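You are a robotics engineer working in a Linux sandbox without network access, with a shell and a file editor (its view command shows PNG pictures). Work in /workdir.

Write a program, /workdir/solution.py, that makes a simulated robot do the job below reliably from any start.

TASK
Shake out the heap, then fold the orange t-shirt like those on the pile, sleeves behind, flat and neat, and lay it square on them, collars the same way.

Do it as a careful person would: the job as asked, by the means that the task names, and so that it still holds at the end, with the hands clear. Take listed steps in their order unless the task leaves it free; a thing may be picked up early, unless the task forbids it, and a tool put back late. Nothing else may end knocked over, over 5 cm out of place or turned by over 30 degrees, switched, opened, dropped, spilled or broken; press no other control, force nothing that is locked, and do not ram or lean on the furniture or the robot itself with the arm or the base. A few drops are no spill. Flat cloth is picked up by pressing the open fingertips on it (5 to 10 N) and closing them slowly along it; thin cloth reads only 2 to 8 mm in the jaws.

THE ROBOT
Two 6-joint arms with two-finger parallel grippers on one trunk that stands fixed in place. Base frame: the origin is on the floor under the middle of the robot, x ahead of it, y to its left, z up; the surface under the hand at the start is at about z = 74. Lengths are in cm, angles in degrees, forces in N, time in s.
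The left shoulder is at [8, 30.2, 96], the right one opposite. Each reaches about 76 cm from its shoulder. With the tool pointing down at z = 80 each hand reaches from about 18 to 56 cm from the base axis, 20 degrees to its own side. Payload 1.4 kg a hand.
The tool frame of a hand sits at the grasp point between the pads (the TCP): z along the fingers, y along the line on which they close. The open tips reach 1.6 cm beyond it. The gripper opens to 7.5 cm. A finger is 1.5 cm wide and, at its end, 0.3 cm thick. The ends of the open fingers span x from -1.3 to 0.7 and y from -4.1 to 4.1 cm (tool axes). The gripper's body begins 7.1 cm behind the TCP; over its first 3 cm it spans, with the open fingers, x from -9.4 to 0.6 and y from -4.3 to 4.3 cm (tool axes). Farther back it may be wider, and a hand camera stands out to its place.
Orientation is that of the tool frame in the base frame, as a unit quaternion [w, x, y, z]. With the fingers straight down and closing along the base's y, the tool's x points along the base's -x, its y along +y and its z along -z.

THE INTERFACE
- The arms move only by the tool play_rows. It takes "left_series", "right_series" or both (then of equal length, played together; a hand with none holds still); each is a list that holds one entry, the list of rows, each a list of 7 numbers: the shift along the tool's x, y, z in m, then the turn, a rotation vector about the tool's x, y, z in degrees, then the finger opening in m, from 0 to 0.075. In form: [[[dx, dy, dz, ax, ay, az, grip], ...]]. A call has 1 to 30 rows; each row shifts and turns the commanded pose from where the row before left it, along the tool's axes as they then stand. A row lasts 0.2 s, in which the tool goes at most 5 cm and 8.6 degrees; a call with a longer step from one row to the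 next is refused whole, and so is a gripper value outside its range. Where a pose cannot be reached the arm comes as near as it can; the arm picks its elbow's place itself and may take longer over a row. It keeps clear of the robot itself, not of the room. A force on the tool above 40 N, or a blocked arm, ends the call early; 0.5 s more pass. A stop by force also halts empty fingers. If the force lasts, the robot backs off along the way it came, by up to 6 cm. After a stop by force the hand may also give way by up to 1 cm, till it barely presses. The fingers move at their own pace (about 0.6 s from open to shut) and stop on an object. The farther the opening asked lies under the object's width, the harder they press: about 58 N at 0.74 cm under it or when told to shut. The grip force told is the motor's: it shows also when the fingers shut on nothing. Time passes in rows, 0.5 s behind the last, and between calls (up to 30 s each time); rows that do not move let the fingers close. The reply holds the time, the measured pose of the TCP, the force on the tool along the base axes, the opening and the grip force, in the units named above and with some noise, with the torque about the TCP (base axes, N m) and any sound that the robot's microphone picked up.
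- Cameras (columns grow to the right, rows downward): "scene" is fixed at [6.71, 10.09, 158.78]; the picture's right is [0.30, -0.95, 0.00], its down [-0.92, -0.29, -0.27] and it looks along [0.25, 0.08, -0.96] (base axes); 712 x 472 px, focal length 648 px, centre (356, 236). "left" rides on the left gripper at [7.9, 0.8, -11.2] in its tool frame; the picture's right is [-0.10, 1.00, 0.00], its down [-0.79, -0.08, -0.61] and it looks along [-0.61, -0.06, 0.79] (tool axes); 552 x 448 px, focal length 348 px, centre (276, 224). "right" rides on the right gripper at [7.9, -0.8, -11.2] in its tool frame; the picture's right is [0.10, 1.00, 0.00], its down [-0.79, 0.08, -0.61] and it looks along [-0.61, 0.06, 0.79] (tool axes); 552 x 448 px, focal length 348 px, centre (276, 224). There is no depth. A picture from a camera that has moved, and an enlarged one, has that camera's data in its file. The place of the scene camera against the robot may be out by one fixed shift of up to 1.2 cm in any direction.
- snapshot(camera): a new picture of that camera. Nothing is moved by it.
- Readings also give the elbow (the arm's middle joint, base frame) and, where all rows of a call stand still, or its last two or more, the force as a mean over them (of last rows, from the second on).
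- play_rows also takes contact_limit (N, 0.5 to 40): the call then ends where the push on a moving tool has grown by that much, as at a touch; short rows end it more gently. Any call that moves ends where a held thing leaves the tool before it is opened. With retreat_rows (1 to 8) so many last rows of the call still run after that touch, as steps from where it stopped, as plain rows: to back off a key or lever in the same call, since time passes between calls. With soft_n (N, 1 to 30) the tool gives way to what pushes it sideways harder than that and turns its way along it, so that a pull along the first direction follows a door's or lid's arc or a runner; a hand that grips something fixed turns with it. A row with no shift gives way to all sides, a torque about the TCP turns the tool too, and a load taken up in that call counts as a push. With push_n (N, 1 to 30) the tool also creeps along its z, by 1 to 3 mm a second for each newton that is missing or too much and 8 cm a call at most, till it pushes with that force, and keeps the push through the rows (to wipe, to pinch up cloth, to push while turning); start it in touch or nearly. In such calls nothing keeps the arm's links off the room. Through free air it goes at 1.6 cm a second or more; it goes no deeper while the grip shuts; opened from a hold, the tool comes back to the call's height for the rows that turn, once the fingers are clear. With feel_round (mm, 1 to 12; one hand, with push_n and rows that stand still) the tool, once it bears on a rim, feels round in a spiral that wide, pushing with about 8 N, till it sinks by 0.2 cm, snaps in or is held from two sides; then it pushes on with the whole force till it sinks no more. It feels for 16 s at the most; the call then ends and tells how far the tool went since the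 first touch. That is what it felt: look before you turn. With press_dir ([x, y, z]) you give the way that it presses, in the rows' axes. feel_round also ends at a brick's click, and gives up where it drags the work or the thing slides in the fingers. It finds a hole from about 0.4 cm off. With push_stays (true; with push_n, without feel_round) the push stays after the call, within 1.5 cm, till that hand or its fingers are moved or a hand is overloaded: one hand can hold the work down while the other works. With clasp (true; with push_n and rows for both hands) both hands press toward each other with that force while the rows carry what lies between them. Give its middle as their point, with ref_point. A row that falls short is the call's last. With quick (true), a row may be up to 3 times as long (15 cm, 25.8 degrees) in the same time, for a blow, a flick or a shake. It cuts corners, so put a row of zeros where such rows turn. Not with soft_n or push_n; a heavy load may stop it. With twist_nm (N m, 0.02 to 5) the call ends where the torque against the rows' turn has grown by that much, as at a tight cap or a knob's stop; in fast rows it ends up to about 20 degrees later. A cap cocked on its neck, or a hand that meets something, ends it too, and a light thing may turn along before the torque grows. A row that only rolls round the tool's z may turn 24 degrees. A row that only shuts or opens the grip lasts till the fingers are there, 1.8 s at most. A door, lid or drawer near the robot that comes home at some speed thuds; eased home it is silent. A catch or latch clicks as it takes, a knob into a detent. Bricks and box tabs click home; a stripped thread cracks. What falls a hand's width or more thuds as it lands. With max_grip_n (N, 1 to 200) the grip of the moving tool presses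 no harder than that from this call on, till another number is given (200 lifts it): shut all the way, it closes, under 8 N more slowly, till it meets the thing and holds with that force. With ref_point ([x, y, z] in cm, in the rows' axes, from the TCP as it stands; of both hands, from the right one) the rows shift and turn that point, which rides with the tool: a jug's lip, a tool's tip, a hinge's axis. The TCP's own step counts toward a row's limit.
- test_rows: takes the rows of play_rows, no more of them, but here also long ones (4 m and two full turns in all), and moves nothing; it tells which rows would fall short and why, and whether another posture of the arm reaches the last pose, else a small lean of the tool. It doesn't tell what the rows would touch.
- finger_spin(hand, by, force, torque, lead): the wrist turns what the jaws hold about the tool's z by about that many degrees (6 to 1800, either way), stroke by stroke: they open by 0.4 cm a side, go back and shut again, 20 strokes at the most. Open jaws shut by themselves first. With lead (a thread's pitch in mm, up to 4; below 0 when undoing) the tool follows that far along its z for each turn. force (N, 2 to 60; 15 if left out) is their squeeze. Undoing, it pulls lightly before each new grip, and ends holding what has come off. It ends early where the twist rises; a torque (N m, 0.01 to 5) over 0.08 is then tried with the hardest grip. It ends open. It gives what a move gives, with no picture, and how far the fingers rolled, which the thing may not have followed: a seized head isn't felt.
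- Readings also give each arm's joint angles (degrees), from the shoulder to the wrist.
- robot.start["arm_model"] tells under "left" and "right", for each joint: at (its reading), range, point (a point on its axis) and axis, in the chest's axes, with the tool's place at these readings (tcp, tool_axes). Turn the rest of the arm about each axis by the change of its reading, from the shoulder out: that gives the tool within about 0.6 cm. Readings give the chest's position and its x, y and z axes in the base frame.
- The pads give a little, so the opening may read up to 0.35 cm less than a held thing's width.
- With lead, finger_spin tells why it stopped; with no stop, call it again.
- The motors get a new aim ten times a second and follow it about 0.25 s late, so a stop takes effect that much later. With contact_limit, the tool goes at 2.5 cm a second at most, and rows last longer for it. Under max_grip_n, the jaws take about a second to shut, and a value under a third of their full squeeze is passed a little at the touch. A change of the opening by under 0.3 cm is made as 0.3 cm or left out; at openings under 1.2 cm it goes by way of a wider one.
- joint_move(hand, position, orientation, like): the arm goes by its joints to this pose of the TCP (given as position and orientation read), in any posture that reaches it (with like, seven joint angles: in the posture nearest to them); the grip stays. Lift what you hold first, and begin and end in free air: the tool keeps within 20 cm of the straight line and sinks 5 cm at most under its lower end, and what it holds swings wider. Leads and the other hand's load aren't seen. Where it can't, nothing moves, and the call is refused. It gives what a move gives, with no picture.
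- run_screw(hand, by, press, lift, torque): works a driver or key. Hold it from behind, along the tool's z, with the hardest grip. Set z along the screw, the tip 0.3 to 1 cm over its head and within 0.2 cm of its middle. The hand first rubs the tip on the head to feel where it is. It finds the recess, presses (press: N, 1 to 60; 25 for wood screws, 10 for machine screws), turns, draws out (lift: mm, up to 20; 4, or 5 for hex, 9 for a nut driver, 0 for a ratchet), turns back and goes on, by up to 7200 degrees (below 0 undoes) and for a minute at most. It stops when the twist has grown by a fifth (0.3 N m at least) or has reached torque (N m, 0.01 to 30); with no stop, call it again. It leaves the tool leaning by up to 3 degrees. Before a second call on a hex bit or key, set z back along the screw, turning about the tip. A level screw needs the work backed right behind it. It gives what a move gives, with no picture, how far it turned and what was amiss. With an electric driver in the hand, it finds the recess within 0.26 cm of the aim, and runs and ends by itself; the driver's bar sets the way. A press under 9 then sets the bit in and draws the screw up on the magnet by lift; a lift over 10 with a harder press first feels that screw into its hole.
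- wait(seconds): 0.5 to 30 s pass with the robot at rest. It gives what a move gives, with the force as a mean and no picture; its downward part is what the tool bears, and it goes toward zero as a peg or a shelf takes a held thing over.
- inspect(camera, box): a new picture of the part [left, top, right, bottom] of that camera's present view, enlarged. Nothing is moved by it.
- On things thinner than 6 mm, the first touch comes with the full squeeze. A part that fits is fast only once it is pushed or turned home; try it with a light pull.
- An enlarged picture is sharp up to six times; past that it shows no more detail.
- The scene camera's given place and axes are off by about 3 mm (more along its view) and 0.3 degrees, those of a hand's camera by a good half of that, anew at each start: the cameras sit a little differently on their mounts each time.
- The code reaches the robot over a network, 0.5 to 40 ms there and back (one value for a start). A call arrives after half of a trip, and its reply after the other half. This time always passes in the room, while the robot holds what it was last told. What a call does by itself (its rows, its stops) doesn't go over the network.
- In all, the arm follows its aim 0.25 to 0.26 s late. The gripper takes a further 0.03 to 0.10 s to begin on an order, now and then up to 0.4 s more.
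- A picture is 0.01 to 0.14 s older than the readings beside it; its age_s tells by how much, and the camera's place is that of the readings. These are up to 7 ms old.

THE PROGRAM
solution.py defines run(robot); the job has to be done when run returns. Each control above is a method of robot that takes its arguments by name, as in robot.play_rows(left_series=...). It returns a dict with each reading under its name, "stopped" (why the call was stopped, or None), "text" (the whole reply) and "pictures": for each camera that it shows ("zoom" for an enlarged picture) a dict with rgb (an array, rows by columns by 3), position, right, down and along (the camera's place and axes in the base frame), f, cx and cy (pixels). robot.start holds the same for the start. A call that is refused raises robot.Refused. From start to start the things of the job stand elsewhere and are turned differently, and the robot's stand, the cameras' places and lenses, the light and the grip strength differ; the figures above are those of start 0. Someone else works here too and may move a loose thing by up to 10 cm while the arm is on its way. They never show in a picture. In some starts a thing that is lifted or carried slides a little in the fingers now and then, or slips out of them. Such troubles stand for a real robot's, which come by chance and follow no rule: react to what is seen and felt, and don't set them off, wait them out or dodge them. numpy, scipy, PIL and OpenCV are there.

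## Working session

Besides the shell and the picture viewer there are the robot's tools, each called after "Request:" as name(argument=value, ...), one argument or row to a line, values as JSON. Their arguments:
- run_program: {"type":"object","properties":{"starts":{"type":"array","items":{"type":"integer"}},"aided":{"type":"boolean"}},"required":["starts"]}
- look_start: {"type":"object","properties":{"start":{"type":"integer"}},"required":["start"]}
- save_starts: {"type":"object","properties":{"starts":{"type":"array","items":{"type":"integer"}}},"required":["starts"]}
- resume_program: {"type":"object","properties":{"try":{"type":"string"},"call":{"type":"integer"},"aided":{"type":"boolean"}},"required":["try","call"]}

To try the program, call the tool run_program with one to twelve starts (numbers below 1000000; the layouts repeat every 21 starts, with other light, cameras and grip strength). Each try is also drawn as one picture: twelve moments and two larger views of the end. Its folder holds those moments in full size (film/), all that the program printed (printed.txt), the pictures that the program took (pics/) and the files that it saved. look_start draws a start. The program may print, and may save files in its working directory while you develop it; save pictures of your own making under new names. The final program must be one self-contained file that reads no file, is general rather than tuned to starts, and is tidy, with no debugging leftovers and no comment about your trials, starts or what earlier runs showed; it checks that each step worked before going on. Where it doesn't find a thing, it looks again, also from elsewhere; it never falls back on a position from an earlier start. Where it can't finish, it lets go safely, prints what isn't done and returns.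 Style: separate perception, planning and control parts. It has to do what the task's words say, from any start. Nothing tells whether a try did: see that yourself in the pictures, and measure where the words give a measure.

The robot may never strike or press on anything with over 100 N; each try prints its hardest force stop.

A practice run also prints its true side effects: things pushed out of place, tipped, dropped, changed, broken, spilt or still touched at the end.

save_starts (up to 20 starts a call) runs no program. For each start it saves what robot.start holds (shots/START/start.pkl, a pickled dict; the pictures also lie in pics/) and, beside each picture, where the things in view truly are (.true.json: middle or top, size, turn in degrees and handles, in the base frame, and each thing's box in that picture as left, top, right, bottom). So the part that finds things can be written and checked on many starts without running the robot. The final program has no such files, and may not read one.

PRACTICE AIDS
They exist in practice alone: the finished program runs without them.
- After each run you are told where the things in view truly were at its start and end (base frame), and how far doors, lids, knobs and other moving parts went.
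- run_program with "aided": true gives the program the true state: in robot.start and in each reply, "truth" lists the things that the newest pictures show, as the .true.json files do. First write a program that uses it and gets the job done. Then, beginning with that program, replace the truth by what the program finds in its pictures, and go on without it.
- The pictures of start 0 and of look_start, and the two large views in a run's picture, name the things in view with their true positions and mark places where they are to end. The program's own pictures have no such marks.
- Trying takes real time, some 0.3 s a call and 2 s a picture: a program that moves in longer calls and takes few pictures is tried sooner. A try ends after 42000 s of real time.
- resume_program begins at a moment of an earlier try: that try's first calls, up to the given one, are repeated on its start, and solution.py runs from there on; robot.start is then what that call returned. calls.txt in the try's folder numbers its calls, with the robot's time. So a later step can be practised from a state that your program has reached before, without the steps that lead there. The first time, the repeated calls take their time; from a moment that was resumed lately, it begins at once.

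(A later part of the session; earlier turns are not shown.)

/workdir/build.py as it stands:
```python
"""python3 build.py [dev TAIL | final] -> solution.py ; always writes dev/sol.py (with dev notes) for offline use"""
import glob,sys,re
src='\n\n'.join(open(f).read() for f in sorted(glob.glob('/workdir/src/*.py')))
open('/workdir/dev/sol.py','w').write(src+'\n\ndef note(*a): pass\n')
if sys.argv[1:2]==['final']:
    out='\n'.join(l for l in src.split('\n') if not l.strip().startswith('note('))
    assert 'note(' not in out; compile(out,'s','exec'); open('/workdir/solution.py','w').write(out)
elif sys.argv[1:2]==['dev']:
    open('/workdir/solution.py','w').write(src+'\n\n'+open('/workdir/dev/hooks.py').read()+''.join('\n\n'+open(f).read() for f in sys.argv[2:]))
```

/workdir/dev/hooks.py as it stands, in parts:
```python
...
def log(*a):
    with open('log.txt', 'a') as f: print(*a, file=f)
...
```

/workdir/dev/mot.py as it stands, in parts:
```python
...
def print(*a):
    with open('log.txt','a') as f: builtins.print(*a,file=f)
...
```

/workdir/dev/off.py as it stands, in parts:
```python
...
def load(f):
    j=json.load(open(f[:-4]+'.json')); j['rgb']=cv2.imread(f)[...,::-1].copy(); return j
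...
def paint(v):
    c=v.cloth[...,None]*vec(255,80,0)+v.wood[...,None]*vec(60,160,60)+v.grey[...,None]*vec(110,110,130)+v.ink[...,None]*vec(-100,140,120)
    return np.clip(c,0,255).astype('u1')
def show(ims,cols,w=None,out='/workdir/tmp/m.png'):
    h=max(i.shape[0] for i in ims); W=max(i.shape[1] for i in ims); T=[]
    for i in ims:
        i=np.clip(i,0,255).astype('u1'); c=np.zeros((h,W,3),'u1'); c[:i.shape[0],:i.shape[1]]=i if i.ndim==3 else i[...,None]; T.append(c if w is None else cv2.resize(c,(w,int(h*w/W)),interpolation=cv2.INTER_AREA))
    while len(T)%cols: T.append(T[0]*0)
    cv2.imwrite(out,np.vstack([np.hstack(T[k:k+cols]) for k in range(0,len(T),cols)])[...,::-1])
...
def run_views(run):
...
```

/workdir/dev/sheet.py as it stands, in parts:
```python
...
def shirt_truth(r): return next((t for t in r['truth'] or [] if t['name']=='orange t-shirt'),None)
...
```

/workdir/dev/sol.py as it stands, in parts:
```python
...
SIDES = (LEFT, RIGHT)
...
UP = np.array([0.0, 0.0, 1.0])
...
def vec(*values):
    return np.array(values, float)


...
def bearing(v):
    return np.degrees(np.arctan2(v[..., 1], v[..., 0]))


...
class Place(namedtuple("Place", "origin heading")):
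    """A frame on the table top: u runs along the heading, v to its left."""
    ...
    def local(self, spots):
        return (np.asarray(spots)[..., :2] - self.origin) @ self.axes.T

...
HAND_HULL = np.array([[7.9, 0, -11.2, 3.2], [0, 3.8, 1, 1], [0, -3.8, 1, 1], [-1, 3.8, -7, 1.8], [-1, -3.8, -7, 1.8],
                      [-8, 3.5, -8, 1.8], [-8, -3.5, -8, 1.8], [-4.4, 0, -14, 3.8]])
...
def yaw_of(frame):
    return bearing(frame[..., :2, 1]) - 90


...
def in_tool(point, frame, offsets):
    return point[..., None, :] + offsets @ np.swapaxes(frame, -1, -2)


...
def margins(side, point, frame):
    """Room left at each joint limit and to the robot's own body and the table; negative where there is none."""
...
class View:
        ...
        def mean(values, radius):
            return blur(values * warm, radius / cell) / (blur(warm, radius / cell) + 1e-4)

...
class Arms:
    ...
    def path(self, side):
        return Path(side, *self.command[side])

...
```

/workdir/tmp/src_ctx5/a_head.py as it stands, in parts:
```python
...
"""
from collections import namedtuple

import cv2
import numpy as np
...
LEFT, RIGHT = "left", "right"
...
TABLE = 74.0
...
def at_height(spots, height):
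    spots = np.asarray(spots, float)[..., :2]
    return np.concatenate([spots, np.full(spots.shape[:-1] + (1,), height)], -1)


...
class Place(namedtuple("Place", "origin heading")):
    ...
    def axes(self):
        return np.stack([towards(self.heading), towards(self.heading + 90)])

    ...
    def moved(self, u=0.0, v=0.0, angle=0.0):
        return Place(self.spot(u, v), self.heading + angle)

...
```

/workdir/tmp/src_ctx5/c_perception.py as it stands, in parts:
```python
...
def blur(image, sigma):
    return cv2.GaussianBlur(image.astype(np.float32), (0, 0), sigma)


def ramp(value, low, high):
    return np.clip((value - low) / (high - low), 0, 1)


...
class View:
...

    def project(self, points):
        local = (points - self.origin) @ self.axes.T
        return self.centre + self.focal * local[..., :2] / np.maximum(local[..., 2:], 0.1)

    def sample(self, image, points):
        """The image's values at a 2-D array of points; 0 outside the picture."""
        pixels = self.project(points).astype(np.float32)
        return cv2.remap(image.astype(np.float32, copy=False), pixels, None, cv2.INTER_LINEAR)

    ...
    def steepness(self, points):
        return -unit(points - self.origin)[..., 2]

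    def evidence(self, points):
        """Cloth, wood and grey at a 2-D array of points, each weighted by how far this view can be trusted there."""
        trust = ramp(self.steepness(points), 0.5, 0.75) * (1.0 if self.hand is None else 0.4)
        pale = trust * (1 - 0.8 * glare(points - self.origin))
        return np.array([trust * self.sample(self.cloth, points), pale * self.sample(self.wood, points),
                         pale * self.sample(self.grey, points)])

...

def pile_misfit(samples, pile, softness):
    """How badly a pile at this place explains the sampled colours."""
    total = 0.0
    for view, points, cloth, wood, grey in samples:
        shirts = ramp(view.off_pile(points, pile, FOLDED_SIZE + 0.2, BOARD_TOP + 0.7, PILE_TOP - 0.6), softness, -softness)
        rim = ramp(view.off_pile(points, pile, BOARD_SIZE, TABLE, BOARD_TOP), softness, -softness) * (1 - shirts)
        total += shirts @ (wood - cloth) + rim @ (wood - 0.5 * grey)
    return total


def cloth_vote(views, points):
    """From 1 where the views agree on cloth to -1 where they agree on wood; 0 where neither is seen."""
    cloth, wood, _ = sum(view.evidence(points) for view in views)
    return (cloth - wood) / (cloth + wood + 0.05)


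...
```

```bash
cd /workdir && ls shots | wc -l; cat > tmp/cov.py <<'E'
import sys; sys.path.insert(0,'/workdir/dev')
from off import *
F={}
for f in glob.glob('/workdir/shots/*/pics/*scene.json'): F[int(f.split('/')[3])]=f
for f in sorted(glob.glob('/workdir/runs/0[34]*/pics/00[0-6]_scene.json')): F.setdefault(int(f.split('start')[1].split('/')[0]),f)
pts={'hemL':(31,42),'hemR':(31,-10),'flhemL':(24,41),'flhemR':(24,-9),'dot':(72,16),'KL':(54,41),'KR':(54,-9),'armL':(66,41),'armR':(66,-9),'bdot':(52,23),'B':(28,19),'A':(55,2),'bR':(21,14),'bL':(50,53),'pdot':(47,-21),'pleft':(56,-8)}
tab=[]
for s,f in sorted(F.items()):
    j=json.load(open(f)); A=np.array([j['right'],j['down'],j['along']]); row=[]
    for n,p in pts.items():
        l=A@(vec(*p,80 if n[0]=='p' else 74)-vec(*j['position'])); px=vec(j['cx'],j['cy'])+j['f']*l[:2]/l[2]
        row.append(0<px[0]<2*j['cx'] and 0<px[1]<2*j['cy'])
    tab.append(row); a=A[2]; c=vec(*j['position'])+a*(74-j['position'][2])/a[2]
    print(s,np.round(j['position']),c[:2],round(j['f']),round(bearing(A[0])+90),' '.join(n for n,v in zip(pts,row) if not v))
print(dict(zip(pts,np.round(np.mean(tab,0),2))))
E
python3 tmp/cov.py
```

```text
40
0 [  7.  10. 159.] [29.1 17.2] 648 18 dot armL
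1 [  2.  14. 158.] [33.8 16.3] 648 4 
2 [ 14. -15. 173.] [37.6  6.4] 648 42 
3 [ 24.  14. 180.] [32.2  6.5] 572 -42 
4 [ 12.  13. 160.] [26.4 15.3] 648 9 dot armL armR
5 [  7.  -3. 173.] [26.6  0.9] 648 11 dot armL
6 [ 13.   4. 160.] [29.7 22.1] 625 48 
7 [ 20.  24. 160.] [17.2  6.5] 648 259 hemL flhemL dot KL armL armR bL
8 [ 18.  10. 181.] [37.7 10.7] 558 3 
9 [ 14.  17. 171.] [37.4 -0.2] 648 -37 flhemL
10 [ 28.  -4. 178.] [26.5  9.1] 422 96 
11 [ 17.  22. 163.] [30.7 15. ] 648 -27 dot armR pleft
12 [ 10.   7. 192.] [ 35.9 -23.6] 648 -49 hemL flhemL armL bL
13 [ 14.  15. 161.] [28.2 15.9] 648 3 dot armL armR
14 [  9.  -1. 209.] [23.7  1.3] 648 8 
15 [  7.  18. 159.] [32.3 11.8] 648 -14 
16 [ -1.   9. 169.] [33.2  3.1] 648 -10 
17 [ -0.  20. 158.] [30.6 14.6] 648 -9 dot
18 [ 11.  -1. 161.] [28.8 23.4] 553 54 
19 [  6.  13. 159.] [33.  17.1] 648 8 
20 [  4.  10. 159.] [29.4 18.9] 648 20 dot armL
21 [  8.   7. 159.] [29.5 15. ] 648 19 dot armL
22 [ 20. -11. 155.] [21.3 30.4] 648 88 hemR flhemR dot KR armR pdot pleft
23 [  6.  20. 159.] [34. 13.] 648 -15 
24 [ -1.   7. 208.] [30.4  5.7] 648 -2 
25 [  7.  17. 160.] [30.1 18.3] 648 3 dot armL
26 [ -0.   8. 173.] [29.9  7.2] 648 -2 
27 [ 14.  -3. 156.] [27.9 27.4] 648 66 hemR flhemR armR pdot
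28 [ 19.  -4. 178.] [34.2  6.2] 648 36 armL
29 [ 19.   3. 159.] [17.6 23.2] 648 95 hemR flhemR dot KR armR pdot pleft
30 [ 18. -10. 176.] [35.7  7.6] 648 45 armL
31 [ 11.  12. 174.] [35.   6.5] 648 -12 
32 [  7.   5. 159.] [29.  19.6] 648 33 armL
33 [ 10.  -9. 157.] [ 39. -24.] 648 -28 hemL flhemL KL armL bdot bR bL
34 [ 23.  -5. 178.] [35.5  9.1] 648 48 armL bL
35 [ 13.  -5. 176.] [31.6  4.3] 648 25 armL
36 [  9.   6. 178.] [27.6  8.8] 648 8 dot armL
37 [ 11.  15. 160.] [28.9 15.4] 648 0 dot armL armR
38 [ 10. -17. 190.] [25.5 31.5] 648 72 
39 [ 17.  12. 179.] [23.5  8.8] 544 -27 
40 [ 28. -10. 174.] [22.9  4.1] 441 108 
42 [ 16. -11. 175.] [38.4  4. ] 648 33 
43 [ 11.  -5. 193.] [28.5 18. ] 648 52 
45 [ 17.  13. 176.] [34.  6.] 648 -22 
47 [  7.  19. 159.] [26.5 14. ] 648 -16 dot armR pleft
48 [ 23.  17. 177.] [25.5  2. ] 433 -82 
49 [  5.   2. 173.] [26.4  3.7] 648 5 dot armL
51 [ 16.  14. 160.] [22. 15.] 648 6 dot KL armL armR pleft
53 [ 13.  10. 162.] [27.2 18.3] 646 30 dot armL bL
55 [  5.   7. 174.] [30.3  6.5] 648 -1 
58 [ 19.  12. 176.] [31.3  7.1] 648 -21 
60 [  9.   6. 174.] [28.9  5.2] 648 -2 dot
61 [ 12.  -6. 176.] [37.6  6.6] 648 27 
63 [ 17.  -8. 156.] [24.3 28.5] 648 79 hemR flhemR dot KR armR pdot
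64 [ 35.  30. 157.] [17.   0.2] 648 239 hemL flhemL dot KL armL armR bdot bL
65 [ 23.  -4. 177.] [34.4  6. ] 648 42 armL bL
66 [ 14.  14. 159.] [26.9 19.6] 648 22 dot armL pdot
67 [ 22.   9. 160.] [20.5 12.6] 648 114 dot KR armL armR pdot pleft
68 [ 19.  11. 161.] [16. 20.] 648 109 hemR dot KR armL armR pdot pleft
69 [ 20.  13. 160.] [24.3 14.6] 648 16 dot KL armL armR bL
70 [ 15. -13. 177.] [40.2  9. ] 648 42 
71 [ 18.   9. 162.] [17.9 26.2] 610 90 hemR flhemR dot KR armR pdot pleft
72 [ 41.  31. 156.] [16.4  0.6] 648 231 hemL flhemL dot KL armL armR bdot bL
73 [ 25.  -2. 176.] [33.6  7.9] 648 50 armL bL
74 [ 16.   7. 173.] [29.5  2.7] 648 -16 
{'hemL': np.float64(0.92), 'hemR': np.float64(0.91), 'flhemL': np.float64(0.91), 'flhemR': np.float64(0.92), 'dot': np.float64(0.58), 'KL': np.float64(0.91), 'KR': np.float64(0.91), 'armL': np.float64(0.57), 'armR': np.float64(0.74), 'bdot': np.float64(0.95), 'B': np.float64(1.0), 'A': np.float64(1.0), 'bR': np.float64(0.98), 'bL': np.float64(0.85), 'pdot': np.float64(0.88), 'pleft': np.float64(0.88)}
```

```bash
cd /workdir && grep -h -B3 -A4 "out of reach\|would meet" runs/041_start{64,65,67,69,70,72}/log.txt | cut -c1-420 | head -90
```

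```text
#54 [carry<tauten<hang] 21s t=94.5 | l [ 29.1  34.7 135.9] e[-0.3 -1.  -0.8] 3d F[ 2 -6 -4] g0.34 | r [ 29.9  -3.1 136. ] e[ 0.2  1.5 -0.6] 2d F[0 5 5] g0.36
   taut 39.55 37.04
#55 [carry<lay_away<take_lowest] 34s t=96.1 | l [ 26.3  33.9 143.3] e[-0.1 -0.  -1. ] 2d F[ 3 -3  2] g0.34 | r [ 27.9  -1.8 142.3] e[ 1.4 -0.  -1.8] 7d F[5 0 2] g0.34
    ! right hand out of reach, approached as far as the arm can: row 5 (row 5: the arm would meet the robot's body; short by 1.5 cm and 6.0 degrees)
    ! the right forearm leant on something, up to 9 N
   TROUBLE hem a move ended early: out of reach
#56 [carry<leave_to<find_hem] 49s t=98.2 | l [ 37.1  18.4 112.9] e[1.1 0.4 0.9] 2d F[ 1  0 -1] g0.34 | r [ 38.1 -12.1 104.7] e[ 0.1 -0.1  0.7] 4d F[2 1 1] g0.34
    ! the right forearm leant on something, up to 10 N
#57 [let_go<leave_to<find_hem] 34s t=99.6 | r [ 37.5 -11.7 110. ] e[-0.5  0.3  0. ] 2d F[ 0 -1  0] g2.95
#58 [travel<park<leave_to] 47s t=101.5 | r [ 16.3 -53.2  99.4] e[-1.9 -0.2 -0.6] 3d F[ 2 -5  2] g4.46
--
   landed 4.75
   front 27.0
#74 [let_go<take_lowest<find_hem] 32s t=127.9 | l [69.5 52.  84.7] e[ 1.6  0.3 -6.1] 2d F[ 0  0 -3] g3.01
    ! left hand out of reach, approached as far as the arm can: row 3 (row 3: the arm is stretched; short by 2.8 cm and 1.0 degrees)
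   TROUBLE hem a move ended early: out of reach
#75 [let_go<leave_to<find_hem] 25s t=129.2 | l [69.1 51.9 92.1] e[-0.3 -0.2  0. ] 0d F[-1  0 -1] g3.01
#76 [travel<park<leave_to] 36s t=131.4 | l [ 18.4  53.5 100.6] e[0.2 0.6 0.6] 3d F[1 2 2] g4.51
#77 [carry<shake<take_tail] 60s t=134.1 | r [ 35.7  13.5 145.9] e[-0.3 -0.5 -0.1] 2d F[-4 -3 -5] g0.34
#78 [whip<shake<take_tail] 31s t=135.7 | r [ 35.8  13.9 145.6] e[-0.2 -0.1 -0.4] 3d F[-2 -3 -4] g0.34
--
   taut 58.5 55.99
#99 [carry<lay_away<take_lowest] 30s t=171.1 | l [ 25.3  42.3 142.7] e[-1.1 -0.9  0.4] 1d F[3 1 2] g0.26 | r [ 25.5 -10.6 142.4] e[-0.9  0.6  0.2] 1d F[1 1 2] g0.34
#100 [carry<lay_away<take_lowest] 13s t=171.9 | l [ 25.9  41.5 142.4] e[-42.1  -1.5  58.8] 53d F[-2  0 -1] g0.26 | r [ 25.5 -10.5 142. ] e[-42.3   0.9  58.4] 50d F[-2  1 -4] g0.34
    ! right hand out of reach, approached as far as the arm can: row 1 (row 1: the arm can't take that pose from this posture; short by 1.7 cm and 6.0 degrees)
   TROUBLE hem a move ended early: out of reach
#101 [carry<leave_to<find_hem] 36s t=174.3 | l [ 36.   18.7 110.6] e[-0.   0.7 -1.4] 3d F[-3  2 -3] g0.26 | r [ 37.9 -12.1 103.5] e[-0.1 -0.1 -0.5] 2d F[-2 -1 -3] g0.34
#102 [let_go<leave_to<find_hem] 19s t=175.7 | r [ 38.3 -11.7 109.6] e[ 0.3  0.3 -0.4] 3d F[ 0 -1  0] g3.04
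#103 [travel<park<leave_to] 31s t=177.6 | r [ 17.7 -53.1  98.7] e[-0.5 -0.2 -1.3] 3d F[ 2 -4  1] g4.54
#104 [carry<shake<take_tail] 27s t=179.4 | l [ 37.8   8.3 143. ] e[ 1.8  2.3 -3. ] 7d F[0 1 0] g0.26
--
#123 [travel<hover<pinch] 8s t=186.0 | l [25.3 37.9 78.1] e[-0.1 -0.8  0.5] 1d F[1 0 1] g4.52 | r [22.8 -7.  78. ] e[-0.2 -0.1  0.4] 1d F[-1  0  1] g4.47
   hover l [25.2 38.6] c87 r [22.8 -6.9] c87
#124 [press_and_close<pinch<take_hem] 26s t=187.6 | l [25.4 37.8 75.9] e[ 1.  -0.1  0.9] 1d F[ 2  1 14] g4.52 | r [22.9 -6.8 76.1] e[0.6 1.6 1.7] 4d F[ 0  0 11] g4.47
    ! right hand out of reach, approached as far as the arm can: row 5 (row 5: the arm would meet the robot's body; short by 0.5 cm and 1.0 degrees)
TROUBLE a move ended early: out of reach
--
   hover l [26.8 -0.9] c75 r [51.4 -1.2] c114
WARN reach press_and_close<pinch<turn_round left [25.7  1.3 73.3] 7 -3.8
#82 [press_and_close<pinch<turn_round] 49s t=145.6 | l [26.6 -0.7 76. ] e[ 0.9 -2.   2.2] 5d F[ 1 -1 10] g4.51 | r [50.5 -1.  76.3] e[2.9 2.6 4.6] 9d F[ 2  1 13] g4.53
    ! left hand out of reach, approached as far as the arm can: row 5 (row 5: the arm would meet the robot's body; short by 0.6 cm and 1.0 degrees)
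TROUBLE a move ended early: out of reach
--
#15 [travel<hover<pinch] 71s t=24.3 | l [25.2 12.2 78.2] e[-0.4 -0.   0.6] 1d F[0 0 2] g4.54
   hover l [25.5 12.2] c-70
#16 [press_and_close<pinch<take_tip] 39s t=25.8 | l [25.  12.3 75.9] e[ 0.9 -1.5  1.2] 4d F[ 0 -1  7] g4.54
    ! left hand out of reach, approached as far as the arm can: row 5 (row 5: the arm would meet the robot's body; short by 0.7 cm and 1.0 degrees)
   TROUBLE hem a move ended early: out of reach
#17 [carry<leave_to<find_hem] 53s t=27.9 | l [ 36.2  17.5 111.4] e[ 0.2 -0.5 -0.6] 3d F[-3  2 -4] g0.0 | r [ 37.9 -11.7 103.3] e[-0.1  0.3 -0.7] 1d F[-3 -2 -4] g0.55
#18 [let_go<leave_to<find_hem] 28s t=29.2 | r [ 38.2 -11.5 109.3] e[ 0.2  0.5 -0.7] 2d F[ 0 -1 -3] g3.05
#19 [travel<park<leave_to] 13s t=31.1 | r [ 18.  -53.4  99.7] e[-0.2 -0.5 -0.3] 2d F[ 2 -5  2] g4.54
#20 [travel<park<pick_up] 1s t=32.9 | l [ 17.2  53.  100.8] e[-1.   0.1  0.8] 4d F[0 1 1] g4.51 | r [ 18.2 -53.1  99.8] e[-0.  -0.2 -0.2] 1d F[ 2 -4  2] g4.54
--
#102 [travel<hover<pinch] 8s t=187.1 | l [25.6 39.4 78. ] e[-1.   0.8  0.4] 3d F[ 0 -1  2] g4.51 | r [23.8 -9.6 78.1] e[-0.  -0.5  0.5] 1d F[1 0 2] g4.51
   hover l [26.7 38.6] c86 r [23.6 -9.1] c86
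#103 [press_and_close<pinch<take_hem] 30s t=188.8 | l [25.7 39.4 76.1] e[0.5 1.5 1. ] 4d F[ 1  0 12] g4.51 | r [23.8 -9.5 76. ] e[0.8 1.1 1.5] 3d F[ 1 -1 12] g4.51
    ! left hand out of reach, approached as far as the arm can: row 5 (row 5: the arm would meet the robot's body; short by 0.5 cm and 1.0 degrees)
    ! right hand out of reach, approached as far as the arm can: row 5 (row 5: the arm would meet the robot's body; short by 0.3 cm and 0.0 degrees)
TROUBLE a move ended early: out of reach
--
#92 [travel<hover<pinch] 7s t=164.3 | l [21.6 37.7 78.1] e[-0.5 -0.4  0.5] 2d F[1 1 2] g4.53 | r [24.2 -4.5 78.1] e[-0.2 -0.1  0.5] 1d F[0 1 2] g4.51
   hover l [21.8 38.1] c93 r [24.2 -4.4] c93
#93 [press_and_close<pinch<take_hem] 30s t=166.0 | l [21.7 37.7 75.8] e[0.5 0.2 0.7] 1d F[ 1  0 15] g4.53 | r [24.3 -4.6 76. ] e[0.7 1.5 1.8] 3d F[ 1  2 10] g4.49
    ! right hand out of reach, approached as far as the arm can: row 5 (row 5: the arm would meet the robot's body; short by 0.5 cm and 1.0 degrees)
TROUBLE a move ended early: out of reach
--
#131 [travel<hover<pinch] 5s t=228.1 | l [26.3 31.5 78.2] e[-0.3 -0.4  0.6] 1d F[ 1 -2  2] g4.45 | r [23.5 -7.8 77.9] e[-0.  -0.6  0.3] 1d F[0 0 2] g4.52
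   hover l [26.4 31.9] c86 r [23.4 -7.2] c86
#132 [press_and_close<pinch<take_hem] 22s t=229.7 | l [26.3 31.5 75.8] e[ 0.8 -0.2  0.8] 1d F[ 2 -2 13] g4.45 | r [23.6 -7.6 76. ] e[0.8 1.1 1.6] 3d F[ 2  0 12] g4.48
    ! right hand out of reach, approached as far as the arm can: row 5 (row 5: the arm would meet the robot's body; short by 0.7 cm and 1.0 degrees)
TROUBLE a move ended early: out of reach
```

```bash
cd /workdir && cat > tmp/pl.py <<'E'
import sys,re; sys.path.insert(0,'/workdir/dev')
from off import *
for d in sorted(glob.glob('/workdir/runs/041_*')+glob.glob('/workdir/runs/038_*')):
    ck=pickle.load(open(d+'/ck.pkl','rb')); L=open(d+'/log.txt').read().split('\n')
    for i,l in enumerate(L):
        if 'press_and_close' in l and l[0]=='#':
            t=float(re.search(r' t=([\d.]+)',l).group(1)); c=min(ck,key=lambda c:abs(c[0]-t))[2]['command']
            for s in SIDES:
                if f'| {s[0]} ' in l:
                    p,F,_=c[s]; p=p-.45*UP; m=margins(s,p,F); bad=any(s+' hand out of reach' in x for x in L[i+1:i+3])
                    hull=in_tool(p,F,HAND_HULL[:,:3]); k=(hull[:,0]-HAND_HULL[:,3]).argmin()
                    if m[7]<8 or bad: print(d[-2:],s[0],p,'yaw',round(yaw_of(F)),'pitch',round(np.degrees(np.arcsin(-F[2,2]))*1),'z',F[:,2],'plate',round(m[7]/3+.5,2),k,hull[k],'BAD' if bad else '')
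E
python3 tmp/pl.py; head -20 runs/041_start64/calls.txt | cut -c1-200
```

```text
42 r [29.6 -2.4 73.2] yaw -5 pitch 86 z [-0.  -0.1 -1. ] plate 2.53 0 [22.  -1.1 84.5] 
45 r [28.2 12.  72. ] yaw 27 pitch 85 z [ 0.1 -0.  -1. ] plate 0.58 0 [20.3  8.6 82.6] 
47 r [29.6 11.  72. ] yaw 6 pitch 85 z [-0.  -0.1 -1. ] plate 2.23 0 [21.9 11.1 83.3] 
47 r [29.1 -6.6 73.6] yaw 1 pitch 87 z [-0.  -0.1 -1. ] plate 2.17 0 [21.5 -6.1 85. ] 
48 l [23.5 13.7 74.2] yaw 21 pitch 82 z [-0.1  0.  -1. ] plate 0.28 0 [17.6 10.9 86.3] 
48 r [28.   1.9 72.9] yaw -19 pitch 86 z [-0.  -0.1 -1. ] plate 1.23 0 [20.8  5.3 84.1] 
49 r [29.5 11.  72. ] yaw 6 pitch 85 z [-0.  -0.1 -1. ] plate 2.14 0 [21.8 11.1 83.3] 
51 r [30.1 -0.5 73. ] yaw -4 pitch 86 z [-0.  -0.1 -1. ] plate 2.98 0 [22.5  0.8 84.4] 
53 r [26.5 -3.  73.4] yaw -22 pitch 86 z [-0.  -0.1 -1. ] plate 0.11 0 [19.4  0.7 84.6] 
55 l [29.5 29.8 74.4] yaw 4 pitch 88 z [-0.  0. -1.] plate 3.06 0 [22.1 29.2 85.9] 
61 r [28.2 11.3 72. ] yaw 27 pitch 85 z [ 0.1 -0.  -1. ] plate 0.59 0 [20.3  7.9 82.7] 
61 l [24.4 18.2 74.4] yaw 11 pitch 82 z [-0.1  0.  -1. ] plate 0.75 0 [18.2 16.5 86.5] 
61 r [26.5 -8.7 73.8] yaw -18 pitch 86 z [-0.  -0.1 -1. ] plate 0.25 0 [19.3 -5.6 85.1] 
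64 r [26.5 -5.3 73.6] yaw -24 pitch 86 z [-0.  -0.1 -1. ] plate 0.28 0 [19.5 -1.3 84.7] 
64 l [22.9 31.3 74.7] yaw 0 pitch 82 z [-0.1 -0.  -1. ] plate 0.74 0 [16.7 31.4 86.9] 
64 r [21.6 -6.2 73.9] yaw 3 pitch 82 z [-0.1 -0.1 -1. ] plate -0.2 0 [15.3 -5.9 86. ] 
65 r [29.3 -4.3 73.3] yaw -27 pitch 86 z [-0.  -0.1 -1. ] plate 3.09 0 [22.6  0.  84.5] 
65 l [24.4 38.  74.5] yaw -1 pitch 82 z [-0.1 -0.  -1. ] plate 0.88 0 [18.1 38.3 86.7] 
65 r [22.3 -8.4 74. ] yaw -1 pitch 82 z [-0.1 -0.  -1. ] plate -0.09 0 [16.  -7.7 86.1] BAD
66 r [28.2 10.8 72.1] yaw 26 pitch 85 z [ 0.1 -0.  -1. ] plate 0.54 0 [20.2  7.5 82.7] 
66 l [28.9  9.  73.7] yaw 12 pitch 87 z [-0.   0.1 -1. ] plate 2.15 0 [21.5  6.7 85. ] 
67 l [23.5 36.1 74.6] yaw 5 pitch 82 z [-0.1 -0.  -1. ] plate 0.72 0 [17.3 35.7 86.8] 
67 r [24.2 -5.9 73.7] yaw -1 pitch 82 z [-0.1 -0.  -1. ] plate -0.04 0 [17.9 -5.2 85.9] 
67 l [25.7  1.3 73.3] yaw 19 pitch 86 z [-0.   0.1 -1. ] plate -0.75 0 [18.5 -2.1 84.5] BAD
68 r [28.3 11.3 72. ] yaw 17 pitch 86 z [-0.  -0.1 -1. ] plate 1.25 0 [20.9  9.8 83.5] 
68 l [29.   2.8 73.3] yaw 25 pitch 86 z [-0.   0.1 -1. ] plate 2.59 0 [22.1 -1.3 84.4] 
68 r [29.6 -6.9 73.5] yaw -20 pitch 86 z [-0.  -0.1 -1. ] plate 3.03 0 [22.5 -3.6 84.8] 
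68 l [21.6 36.4 74.7] yaw 8 pitch 82 z [-0.1 -0.  -1. ] plate 0.73 0 [15.4 35.7 86.9] 
68 r [ 24.3 -11.5  74.1] yaw 2 pitch 82 z [-0.1 -0.  -1. ] plate 0.38 0 [ 18.  -11.1  86.3] 
68 l [22.1  0.8 72.8] yaw -76 pitch 67 z [ 0.1 -0.4 -0.9] plate -0.2 0 [19.5 12.2 80. ] 
68 l [19.8 37.3 74.8] yaw 4 pitch 82 z [-0.1 -0.  -1. ] plate 0.77 0 [13.5 37.1 87. ] 
68 r [ 23.7 -12.1  74.1] yaw 1 pitch 82 z [-0.1 -0.  -1. ] plate 0.25 0 [ 17.4 -11.8  86.3] 
69 l [24.1 13.8 74.3] yaw 33 pitch 87 z [-0.   0.1 -1. ] plate -0.49 0 [17.8  8.9 85.4] BAD
69 l [25.2 37.9 74.6] yaw -2 pitch 88 z [-0. -0. -1.] plate -0.01 0 [17.7 38.5 86. ] BAD
69 r [ 23.  -10.6  74.1] yaw -5 pitch 82 z [-0.1 -0.  -1. ] plate 0.02 0 [16.7 -9.5 86.2] BAD
70 r [29.9 10.5 72. ] yaw 5 pitch 85 z [-0.  -0.1 -1. ] plate 2.6 0 [22.3 10.7 83.4] 
70 l [21.2 37.5 74.7] yaw 2 pitch 82 z [-0.1 -0.  -1. ] plate 0.7 0 [14.9 37.5 86.9] 
70 r [23.6 -6.  73.8] yaw 0 pitch 82 z [-0.1 -0.1 -1. ] plate -0.2 0 [17.3 -5.4 85.9] BAD
71 r [29.2 11.2 72. ] yaw 6 pitch 85 z [-0.  -0.1 -1. ] plate 1.85 0 [21.5 11.3 83.3] 
71 r [27.6 -6.5 73.6] yaw -27 pitch 86 z [-0.  -0.1 -1. ] plate 1.54 0 [20.9 -2.2 84.8] 
72 l [25.5 31.7 74.6] yaw 0 pitch 82 z [-0.1 -0.  -1. ] plate 1.53 0 [19.3 31.7 86.8] 
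72 r [22.8 -8.7 74. ] yaw -2 pitch 82 z [-0.1 -0.  -1. ] plate -0.09 0 [16.5 -7.9 86.1] BAD
74 r [26.3 -7.1 73.8] yaw 14 pitch 87 z [-0. -0. -1.] plate 0.06 0 [18.9 -8.5 85.2] 
74 l [23.5 35.1 74.6] yaw 2 pitch 82 z [-0.1 -0.  -1. ] plate 0.74 0 [17.3 35.1 86.9] 
74 r [24.9 -5.8 73.7] yaw -2 pitch 82 z [-0.1 -0.  -1. ] plate 0.29 0 [18.6 -5.  85.8] 
74 l [25.1  0.5 73.3] yaw -172 pitch 79 z [-0.2  0.  -1. ] plate 0.03 6 [18.3  2.4 82.8] 
74 l [20.5 35.4 74.6] yaw 7 pitch 76 z [-0.2 -0.  -1. ] plate 1.25 0 [15.6 35.  87.4] 
74 r [23.9 -4.1 73.6] yaw 11 pitch 81 z [-0.1 -0.1 -1. ] plate -0.16 0 [17.7 -4.8 85.8] 
74 l [25.  22.  74.6] yaw -47 pitch 88 z [-0.  0. -1.] plate 1.42 0 [20.  27.8 86. ] 
1 2.2 s play_rows
2 2.2 s snapshot
3 5.0 s play_rows
4 5.1 s snapshot
5 8.5 s play_rows
6 8.5 s snapshot
7 11.8 s play_rows
8 14.2 s play_rows
9 17.0 s play_rows
10 18.5 s play_rows
11 22.1 s play_rows
12 22.1 s snapshot
13 25.2 s play_rows
14 27.6 s play_rows
15 29.7 s play_rows
16 31.1 s play_rows
17 33.0 s play_rows
18 34.8 s play_rows
19 36.3 s play_rows
20 39.5 s play_rows
```

```bash
cd /workdir && cat > tmp/v2.py <<'E'
import sys; sys.path.insert(0,'/workdir/dev')
from sheet import *
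for run,P in (('041_start73',Place(vec(33.2,32.3),-40)),('041_start74',Place(vec(33.8,34.3),-37))):
    for r in run_views(run):
        t=shirt_truth(r)
        if t and ('locate_top' in r['who'] or 'take_side' in r['who'] or 'note' in r['who']): print(run,r['call'],r['who'],r['camera'],[np.round(P.local(vec(*c)),1).tolist() for c in t['own_corners']+[t['neck']]],[np.round(P.local(vec(*c)),1).tolist() for c in t['corners']],r.get('pinches'))
E
python3 tmp/v2.py; grep -h "LOCAL" runs/040*/log.txt runs/039*/log.txt | cut -c1-250; grep -h "press_and" runs/040*/log.txt runs/041_start74/log.txt | cut -c1-200
```

```text
041_start73 74 look<note<pinch left [[-10.3, -1.4], [19.1, -36.0], [61.1, 2.3], [27.8, 36.4], [56.7, 23.6]] [[19.1, -36.0], [66.2, -3.0], [29.2, 39.9], [-11.0, -0.9]] None
041_start73 75 look<note<pinch right [[-10.3, -1.4], [19.1, -36.0], [61.1, 2.3], [27.8, 36.4], [56.7, 23.6]] [[19.1, -36.0], [66.2, -3.0], [29.2, 39.9], [-11.0, -0.9]] {'left': (array([57. , 35.8]), array([-0. , -1.3]), np.float64(-0.342918419512197), 25, np.float64(79.6570815804878), 74.0), 'right': (array([56.8, -5.6]), array([0. , 1.3]), np.float64(-0.342918419512197), 25, np.float64(79.6570815804878), 74.0)}
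041_start73 83 look<survey<locate_top scene [[28.8, 27.8], [26.7, -17.8], [25.9, -19.1], [23.7, 28.0], [35.3, 2.3]] [[26.8, -24.9], [24.0, 32.7], [-0.8, 26.1], [1.1, -21.3]] None
041_start73 84 look<survey<locate_top scene [[28.8, 27.8], [26.7, -17.8], [25.9, -19.1], [23.7, 28.0], [35.3, 2.3]] [[26.8, -24.9], [24.0, 32.7], [-0.8, 26.1], [1.1, -21.3]] None
041_start74 103 look<note<pinch left [[-8.4, -2.7], [16.3, -37.3], [57.2, -12.8], [22.6, 27.8], [49.6, 14.6]] [[16.8, -39.4], [60.3, -15.3], [25.6, 29.8], [-10.9, -5.2]] None
041_start74 104 look<note<pinch right [[-8.4, -2.7], [16.3, -37.3], [57.2, -12.8], [22.6, 27.8], [49.6, 14.6]] [[16.8, -39.4], [60.3, -15.3], [25.6, 29.8], [-10.9, -5.2]] {'left': (array([47.4, 36.2]), array([ 0. , -1.3]), np.float64(1.2658544342495992), 25, np.float64(81.2658544342496), 74.0), 'right': (array([48.3, -5.7]), array([-0. ,  1.3]), np.float64(1.2658544342495992), 25, np.float64(81.2658544342496), 74.0)}
041_start74 112 look<survey<locate_top scene [[29.8, 20.7], [25.3, -15.0], [24.6, -29.0], [24.0, 22.0], [35.4, 0.2]] [[23.8, -31.1], [27.2, 27.0], [2.2, 24.7], [1.9, -24.1]] None
041_start74 134 look<survey<locate_top scene [[29.8, 20.7], [25.3, -15.0], [24.8, -29.0], [24.0, 22.0], [35.4, 0.2]] [[24.4, -29.8], [27.2, 27.0], [2.2, 24.7], [1.9, -24.1]] None
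041_start74 136 look<note<pinch left [[29.8, 20.7], [25.3, -15.0], [24.8, -29.0], [24.0, 22.0], [35.4, 0.2]] [[24.4, -29.8], [27.2, 27.0], [2.2, 24.7], [1.9, -24.1]] None
041_start74 137 look<note<pinch right [[29.8, 20.7], [25.3, -15.0], [24.8, -29.0], [24.0, 22.0], [35.4, 0.2]] [[24.4, -29.8], [27.2, 27.0], [2.2, 24.7], [1.9, -24.1]] {'left': (array([26.5, 21.6]), array([ 0.8, -0.6]), np.float64(53.303275018001045), 20, np.float64(-36.696724981998955), 74.0), 'right': (array([48. ,  5.5]), array([-0.8,  0.6]), np.float64(53.303275018001045), 20, np.float64(-36.696724981998955), 74.0)}
   LOCAL [[29.5, 21.3], [21.8, -22.1], [22.9, -26.2], [20.6, 25.5], [34.1, -1.3]] box [[25.1, -29.7], [24.1, 28.2], [0.5, 23.5], [1.0, -24.6]] 0.51 76.9
   LOCAL [[7.3, -9.0], [7.7, -3.8], [6.6, -6.1], [5.3, 15.9], [16.6, -5.5]] box [[19.0, -5.8], [2.9, 17.1], [-18.1, -2.3], [-14.5, -9.7]] 0.19 118.2
   LOCAL [[6.5, -3.7], [6.8, -4.4], [6.2, 1.2], [4.5, 15.3], [17.7, 0.9]] box [[14.6, -14.4], [16.5, 12.0], [-18.4, 9.2], [-18.2, -11.4]] 0.3 84.4
   LOCAL [[5.0, -9.2], [7.1, -3.7], [5.2, -5.1], [3.2, 14.3], [17.3, -4.5]] box [[19.5, -4.2], [1.1, 15.9], [-18.3, 1.0], [-15.5, -8.3]] 0.17 118.0
   LOCAL [[7.7, -4.1], [7.5, -3.0], [6.2, 2.0], [3.6, 14.5], [16.7, 1.9]] box [[15.4, -13.8], [15.7, 12.3], [-18.5, 8.1], [-18.1, -12.4]] 0.28 83.8
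   LOCAL [[7.7, -4.1], [7.5, -2.9], [6.2, 2.0], [3.6, 14.5], [16.7, 1.9]] box [[15.2, -13.9], [15.7, 12.3], [-18.5, 8.4], [-18.4, -12.7]] 0.29 83.8
   LOCAL [[7.9, -3.7], [7.7, -2.4], [6.3, 2.5], [3.8, 15.1], [17.0, 2.4]] box [[15.4, -13.4], [15.9, 12.7], [-18.3, 8.9], [-18.2, -12.2]] 0.29 83.8
   LOCAL [[28.5, 21.3], [24.2, -25.3], [23.6, -25.0], [11.9, 24.8], [31.1, 3.2]] 0.47 78.3
   LOCAL [[28.5, 21.2], [26.1, -25.8], [23.1, -22.3], [14.3, 25.7], [30.9, 4.3]] 0.47 78.7
   LOCAL [[28.2, 21.4], [26.1, -26.2], [22.1, -21.0], [15.1, 23.5], [32.4, 3.7]] 0.48 78.6
   LOCAL [[28.3, 20.7], [25.5, -26.0], [22.5, -23.0], [15.1, 22.8], [32.1, 3.4]] 0.48 78.4
   LOCAL [[29.1, 20.8], [25.0, -26.0], [22.6, -26.2], [14.1, 22.9], [31.0, 4.3]] 0.48 78.4
#5 [press_and_close<grasp<take_cross_line] 20s t=113.1 | l [51.  37.9 75.6] e[ 2.5 -0.1  2.7] 6d F[4 0 9] g0.2 | r [50.8 -4.2 75.9] e[1.9 1.5 3.8] 6d F[ 2  2 10] g0.35
#39 [press_and_close<grasp<take_side_line] 28s t=157.9 | l [26.8 21.6 75.8] e[ 1.5 -0.3  0.8] 3d F[ 3 -1  9] g0.31 | r [47.6  5.3 76.2] e[2.3 2.6 4.6] 8d F[-1  1 11] g0.62
#8 [press_and_close<pinch<take_tip] 109s t=13.3 | r [36.9  9.6 77.1] e[1.3 2.9 4.6] 8d F[-2 -2 13] g0.64
#14 [press_and_close<pinch<take_tip] 68s t=27.1 | l [39.4 -4.1 76.1] e[ 1.3 -2.5  3.4] 7d F[ 0  1 10] g0.29
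#23 [press_and_close<pinch<take_tip] 57s t=44.5 | r [27.1 -5.3 75.9] e[0.8 1.8 1.6] 4d F[0 0 9] g0.49
#37 [press_and_close<pinch<take_tip] 58s t=65.5 | l [29.2 28.7 75.5] e[ 2.1 -0.5  0.6] 4d F[1 0 6] g0.23
#51 [press_and_close<pinch<take_hem] 71s t=88.6 | l [32.9 34.9 75.8] e[ 1.2 -0.4  1.2] 2d F[ 0  0 11] g0.29 | r [33.6 -3.2 75.8] e[1.3 1.9 2.1] 5d F[2 1 9] g0.41
#65 [press_and_close<pinch<take_hem] 78s t=114.6 | l [23.9 34.7 76. ] e[ 0.4 -0.4  0.9] 1d F[ 2 -1 10] g0.52 | r [25.4 -3.9 76. ] e[0.5 1.9 1.8] 5d F[1 2 9] g0.46
#74 [press_and_close<pinch<turn_round] 82s t=135.9 | l [26.3 -0.4 75.8] e[ 1.1 -0.9  2.1] 3d F[ 0 -1 12] g0.46 | r [47.  -1.8 76. ] e[2.6 2.6 3.9] 8d F[ 0  1 11] g0.7
#88 [press_and_close<pinch<take_hem] 46s t=165.0 | l [20.5 34.9 76.4] e[-0.  -0.6  1.4] 3d F[ 3 -1 17] g0.35 | r [24.2 -2.5 76. ] e[0.4 1.6 1.9] 4d F[0 1 8] g0.67
#105 [press_and_close<pinch<fold_across] 30s t=192.3 | l [46.1 36.  75.6] e[ 1.4 -0.1  2.3] 3d F[ 0  0 10] g0.29 | r [47.6 -5.8 75.5] e[1.6 0.8 3. ] 4d F[ 3  2 10] g0.7
#138 [press_and_close<pinch<take_side_line] 74s t=240.4 | l [26.1 21.6 75.8] e[ 1.1 -0.4  0.8] 2d F[ 0 -1 10] g0.61 | r [47.   6.4 76. ] e[2.4 2.9 4.3] 9d F[-3 -2 10] g0.75
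```

```bash
cd /workdir
python3 - <<'E'
import re
p='/workdir/src/c_perception.py'; s=open(p).read()
s=s.replace('''    def project(self, points):
        local = (points - self.origin) @ self.axes.T
''','''    def moved(self, spin, shift):
        """This hand's view, had the hand been turned about its TCP and shifted that much."""
        view, spin = copy(self), Rotation.from_rotvec(spin, degrees=True).as_matrix()
        view.axes, view.origin = self.axes @ spin.T, self.hand[0] + at_height(shift, 0) + spin @ (self.origin - self.hand[0])
        return view

    def project(self, points):
        local = (points - self.origin) @ self.axes.T
''')
s=s.replace('''def pile_misfit(''','''def hand_error(view, references, centre, reach):
    """The turn and the shift of a hand that make its view of the cloth's edges round a spot agree with other views."""
    cell = 0.3 + reach / 100
    steps = np.arange(-reach, reach, cell)
    points = at_height(centre + np.stack(np.meshgrid(steps, steps, indexing="ij"), -1), TABLE + 0.4)
    cloth, wood, _ = sum(reference.evidence(points) for reference in references)
    target, known = (cloth - wood) / (cloth + wood + 0.01), ramp(cloth + wood, 0.1, 0.3) * ramp(view.steepness(points), 0.4, 0.55)
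    colours = np.dstack([view.cloth, view.wood])

    def misfit(p, softness):
        cloth, wood = np.moveaxis(view.moved(p[:3], p[3:]).sample(colours, points), -1, 0)
        return np.append(blur(known * (cloth - wood - target * (cloth + wood)), softness / cell)[::2, ::2], p * (0.5, 0.5, 0.5, 1.1, 1.1))

    def slopes(p, softness):
        return np.stack([misfit(p + step, softness) - misfit(p - step, softness) for step in 0.15 * np.eye(5)], 1) / 0.3

    p = np.zeros(5)
    for softness in (1.8, 0.7):
        for _ in range(4):
            errors, slope = misfit(p, softness), slopes(p, softness)
            weights = np.append(1 / np.hypot(1, errors[:-5] / 0.4), np.ones(5))
            p = p - np.linalg.solve(slope.T * weights @ slope, slope.T * weights @ errors)
    return p[:3], p[3:]


def pile_misfit(''',1)
open(p,'w').write(s)
p='/workdir/src/a_head.py'; s=open(p).read()
s=s.replace('from collections import namedtuple\n','from collections import namedtuple\nfrom copy import copy\n'); open(p,'w').write(s)
E
python3 build.py; cat > tmp/reg2.py <<'E'
import sys; sys.path.insert(0,'/workdir/dev')
from sheet import *
ims=[]
for run in sys.argv[1:]:
    R=run_views(run); out={LEFT:[],RIGHT:[]}; ref=None; rows=[]
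    for k,r in enumerate(R):
        if r['camera']=='scene' and not r['zoom']: ref=[r]+([R[k+1]] if k+1<len(R) and R[k+1]['zoom'] else [])
        elif r['camera'] in SIDES and not r['zoom'] and 'note' in r['who']:
            v=r['load'](); V=[x['load']() for x in ref]; c=v.hand[0][:2]; t=time.time(); w,s=hand_error(v,V,c,13); t=time.time()-t
            out[r['camera']].append(f"({s[0]:.1f},{s[1]:.1f}|{w[0]:.0f},{w[1]:.0f},{w[2]:.0f})")
            G=np.stack(np.meshgrid(np.arange(13,-13,-1/7),np.arange(13,-13,-1/7),indexing='ij'),-1); P=at_height(c+G,74.4)
            u=v.moved(w,s); im=np.ascontiguousarray(u.sample(v.rgb,P).clip(0,255).astype('u1')); m=np.uint8(cloth_vote(V,P)>0)
            cv2.drawContours(im,cv2.findContours(m,cv2.RETR_LIST,cv2.CHAIN_APPROX_NONE)[0],-1,(0,255,255),1)
            cv2.putText(im,f"{run[-2:]}{r['camera'][0]} {s[0]:.1f},{s[1]:.1f}",(2,12),0,.45,(255,255,255),1); ims.append(im)
    print(run[-2:],round(t,2),'L',*out[LEFT],'\n   R',*out[RIGHT])
show(ims[:48],8)
E
rm -f tmp/m.png; python3 tmp/reg2.py 041_start73 041_start74 038_start42 038_start45 038_start47 038_start48 038_start53 038_start55
```

```text
73 0.02 L (1.8,6.5|2,-1,-1) 
   R (1.5,2.0|1,-1,-0)
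74 0.02 L (3.4,3.8|1,-1,-2) (1.4,-0.9|5,5,-2) 
   R (-2.5,0.1|0,2,1) (0.6,0.6|-2,0,-0)
42 0.02 L (0.4,0.8|-1,-1,-1) (0.8,0.4|2,-1,0) 
   R (-1.2,1.8|1,2,0) (-0.1,0.3|-1,0,1) (0.6,-0.1|-1,1,-1) (-0.2,0.0|-2,0,-0)
45 0.02 L (0.4,2.5|1,-2,-0) (-0.3,1.6|1,-1,1) (-0.5,-1.2|-2,3,0) 
   R (-1.3,2.8|1,0,0) (-0.4,2.1|0,1,1) (0.2,1.7|2,-0,2) (-0.4,1.2|2,1,2) (-0.3,1.6|-0,-0,1)
47 0.02 L (-0.2,0.6|0,-0,-1) (0.0,-0.0|-1,-1,-0) 
   R (-1.9,1.3|-0,6,-1) (0.1,0.5|1,1,-1) (-0.6,0.7|-0,-0,-0) (0.3,0.8|1,-0,1)
48 0.02 L (-1.4,1.4|0,1,2) (-1.4,0.9|-0,0,1) (-0.8,-0.1|-0,-2,0) 
   R (-0.7,-0.7|-2,1,2) (-1.7,-2.6|-1,-0,-2) (-0.7,-0.7|-1,0,-1)
53 0.02 L (-0.6,-0.1|0,-0,0) (-0.2,-0.1|-1,-1,-0) 
   R (-1.2,1.3|0,1,1) (-0.6,-0.6|1,1,-2) (-0.3,-0.5|-0,0,-0) (-0.4,-0.4|2,-2,0)
55 0.02 L (-1.4,-0.8|-1,1,-0) (-2.0,-0.4|1,-1,1) (-1.3,-0.8|2,-0,-1) (-1.4,-0.1|1,-0,-0) 
   R (-1.5,-2.3|-1,1,2) (-1.6,-1.7|-1,0,0) (-0.1,-2.4|-3,2,-0) (-1.4,-1.7|-2,-0,0)
```

View /workdir/tmp/m.png

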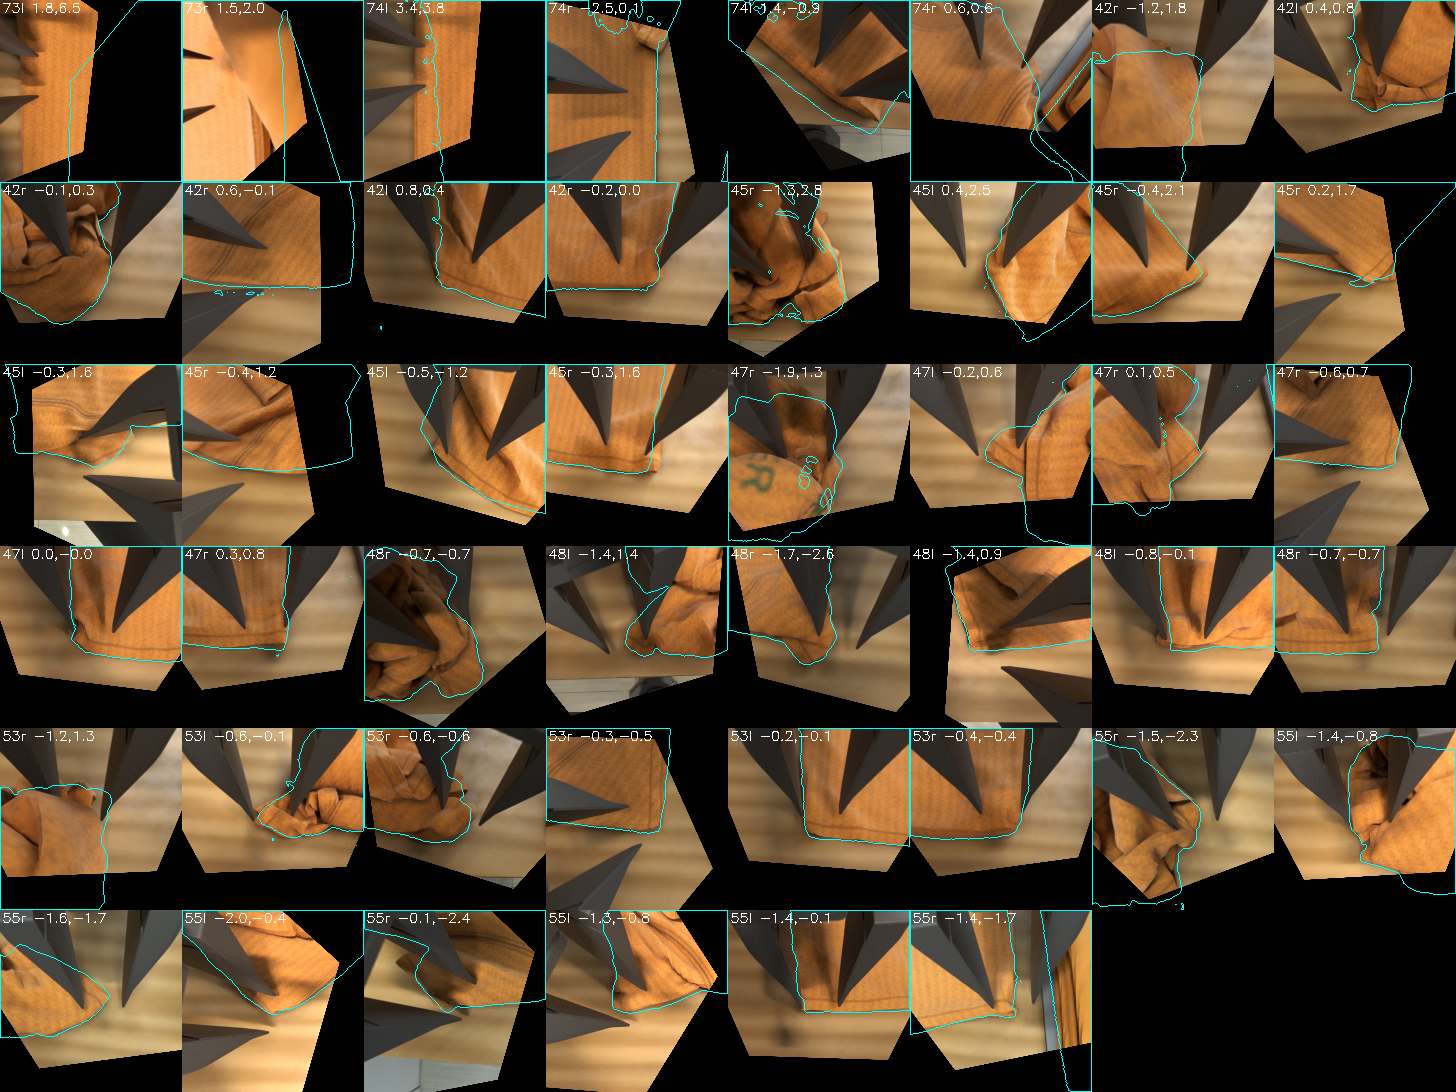

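```bash
cd /workdir && cat > tmp/v3.py <<'E'
import sys; sys.path.insert(0,'/workdir/dev')
from sheet import *
ims=[]
for run in ('041_start73','041_start74'):
    for r in run_views(run):
        if r['camera'] in SIDES and 'note' in r['who']:
            v=r['load'](); im=np.ascontiguousarray(v.rgb.clip(0,255).astype('u1')); p=v.project(at_height(v.hand[0][:2],74.4)[None])[0]; cv2.circle(im,tuple(int(x) for x in p),5,(0,255,255),1)
            ims+=[im,paint(v)]; print(r['call'],r['camera'],v.hand[0],r['wood'],r['zoom'])
show(ims,4,380)
E
rm -f tmp/m.png; python3 tmp/v3.py
```

```text
74 left [57.  35.8 78.6] [0.4 0.6] False
75 right [56.6 -6.9 78.4] [0.2 0.4] False
103 left [47.1 36.1 78.2] [0.4 0.7] False
104 right [48.  -5.7 78.7] [0.2 0.3] False
136 left [25.9 21.6 78. ] [0.4 0.7] False
137 right [46.8  5.8 78.6] [0.2 0.3] False
```

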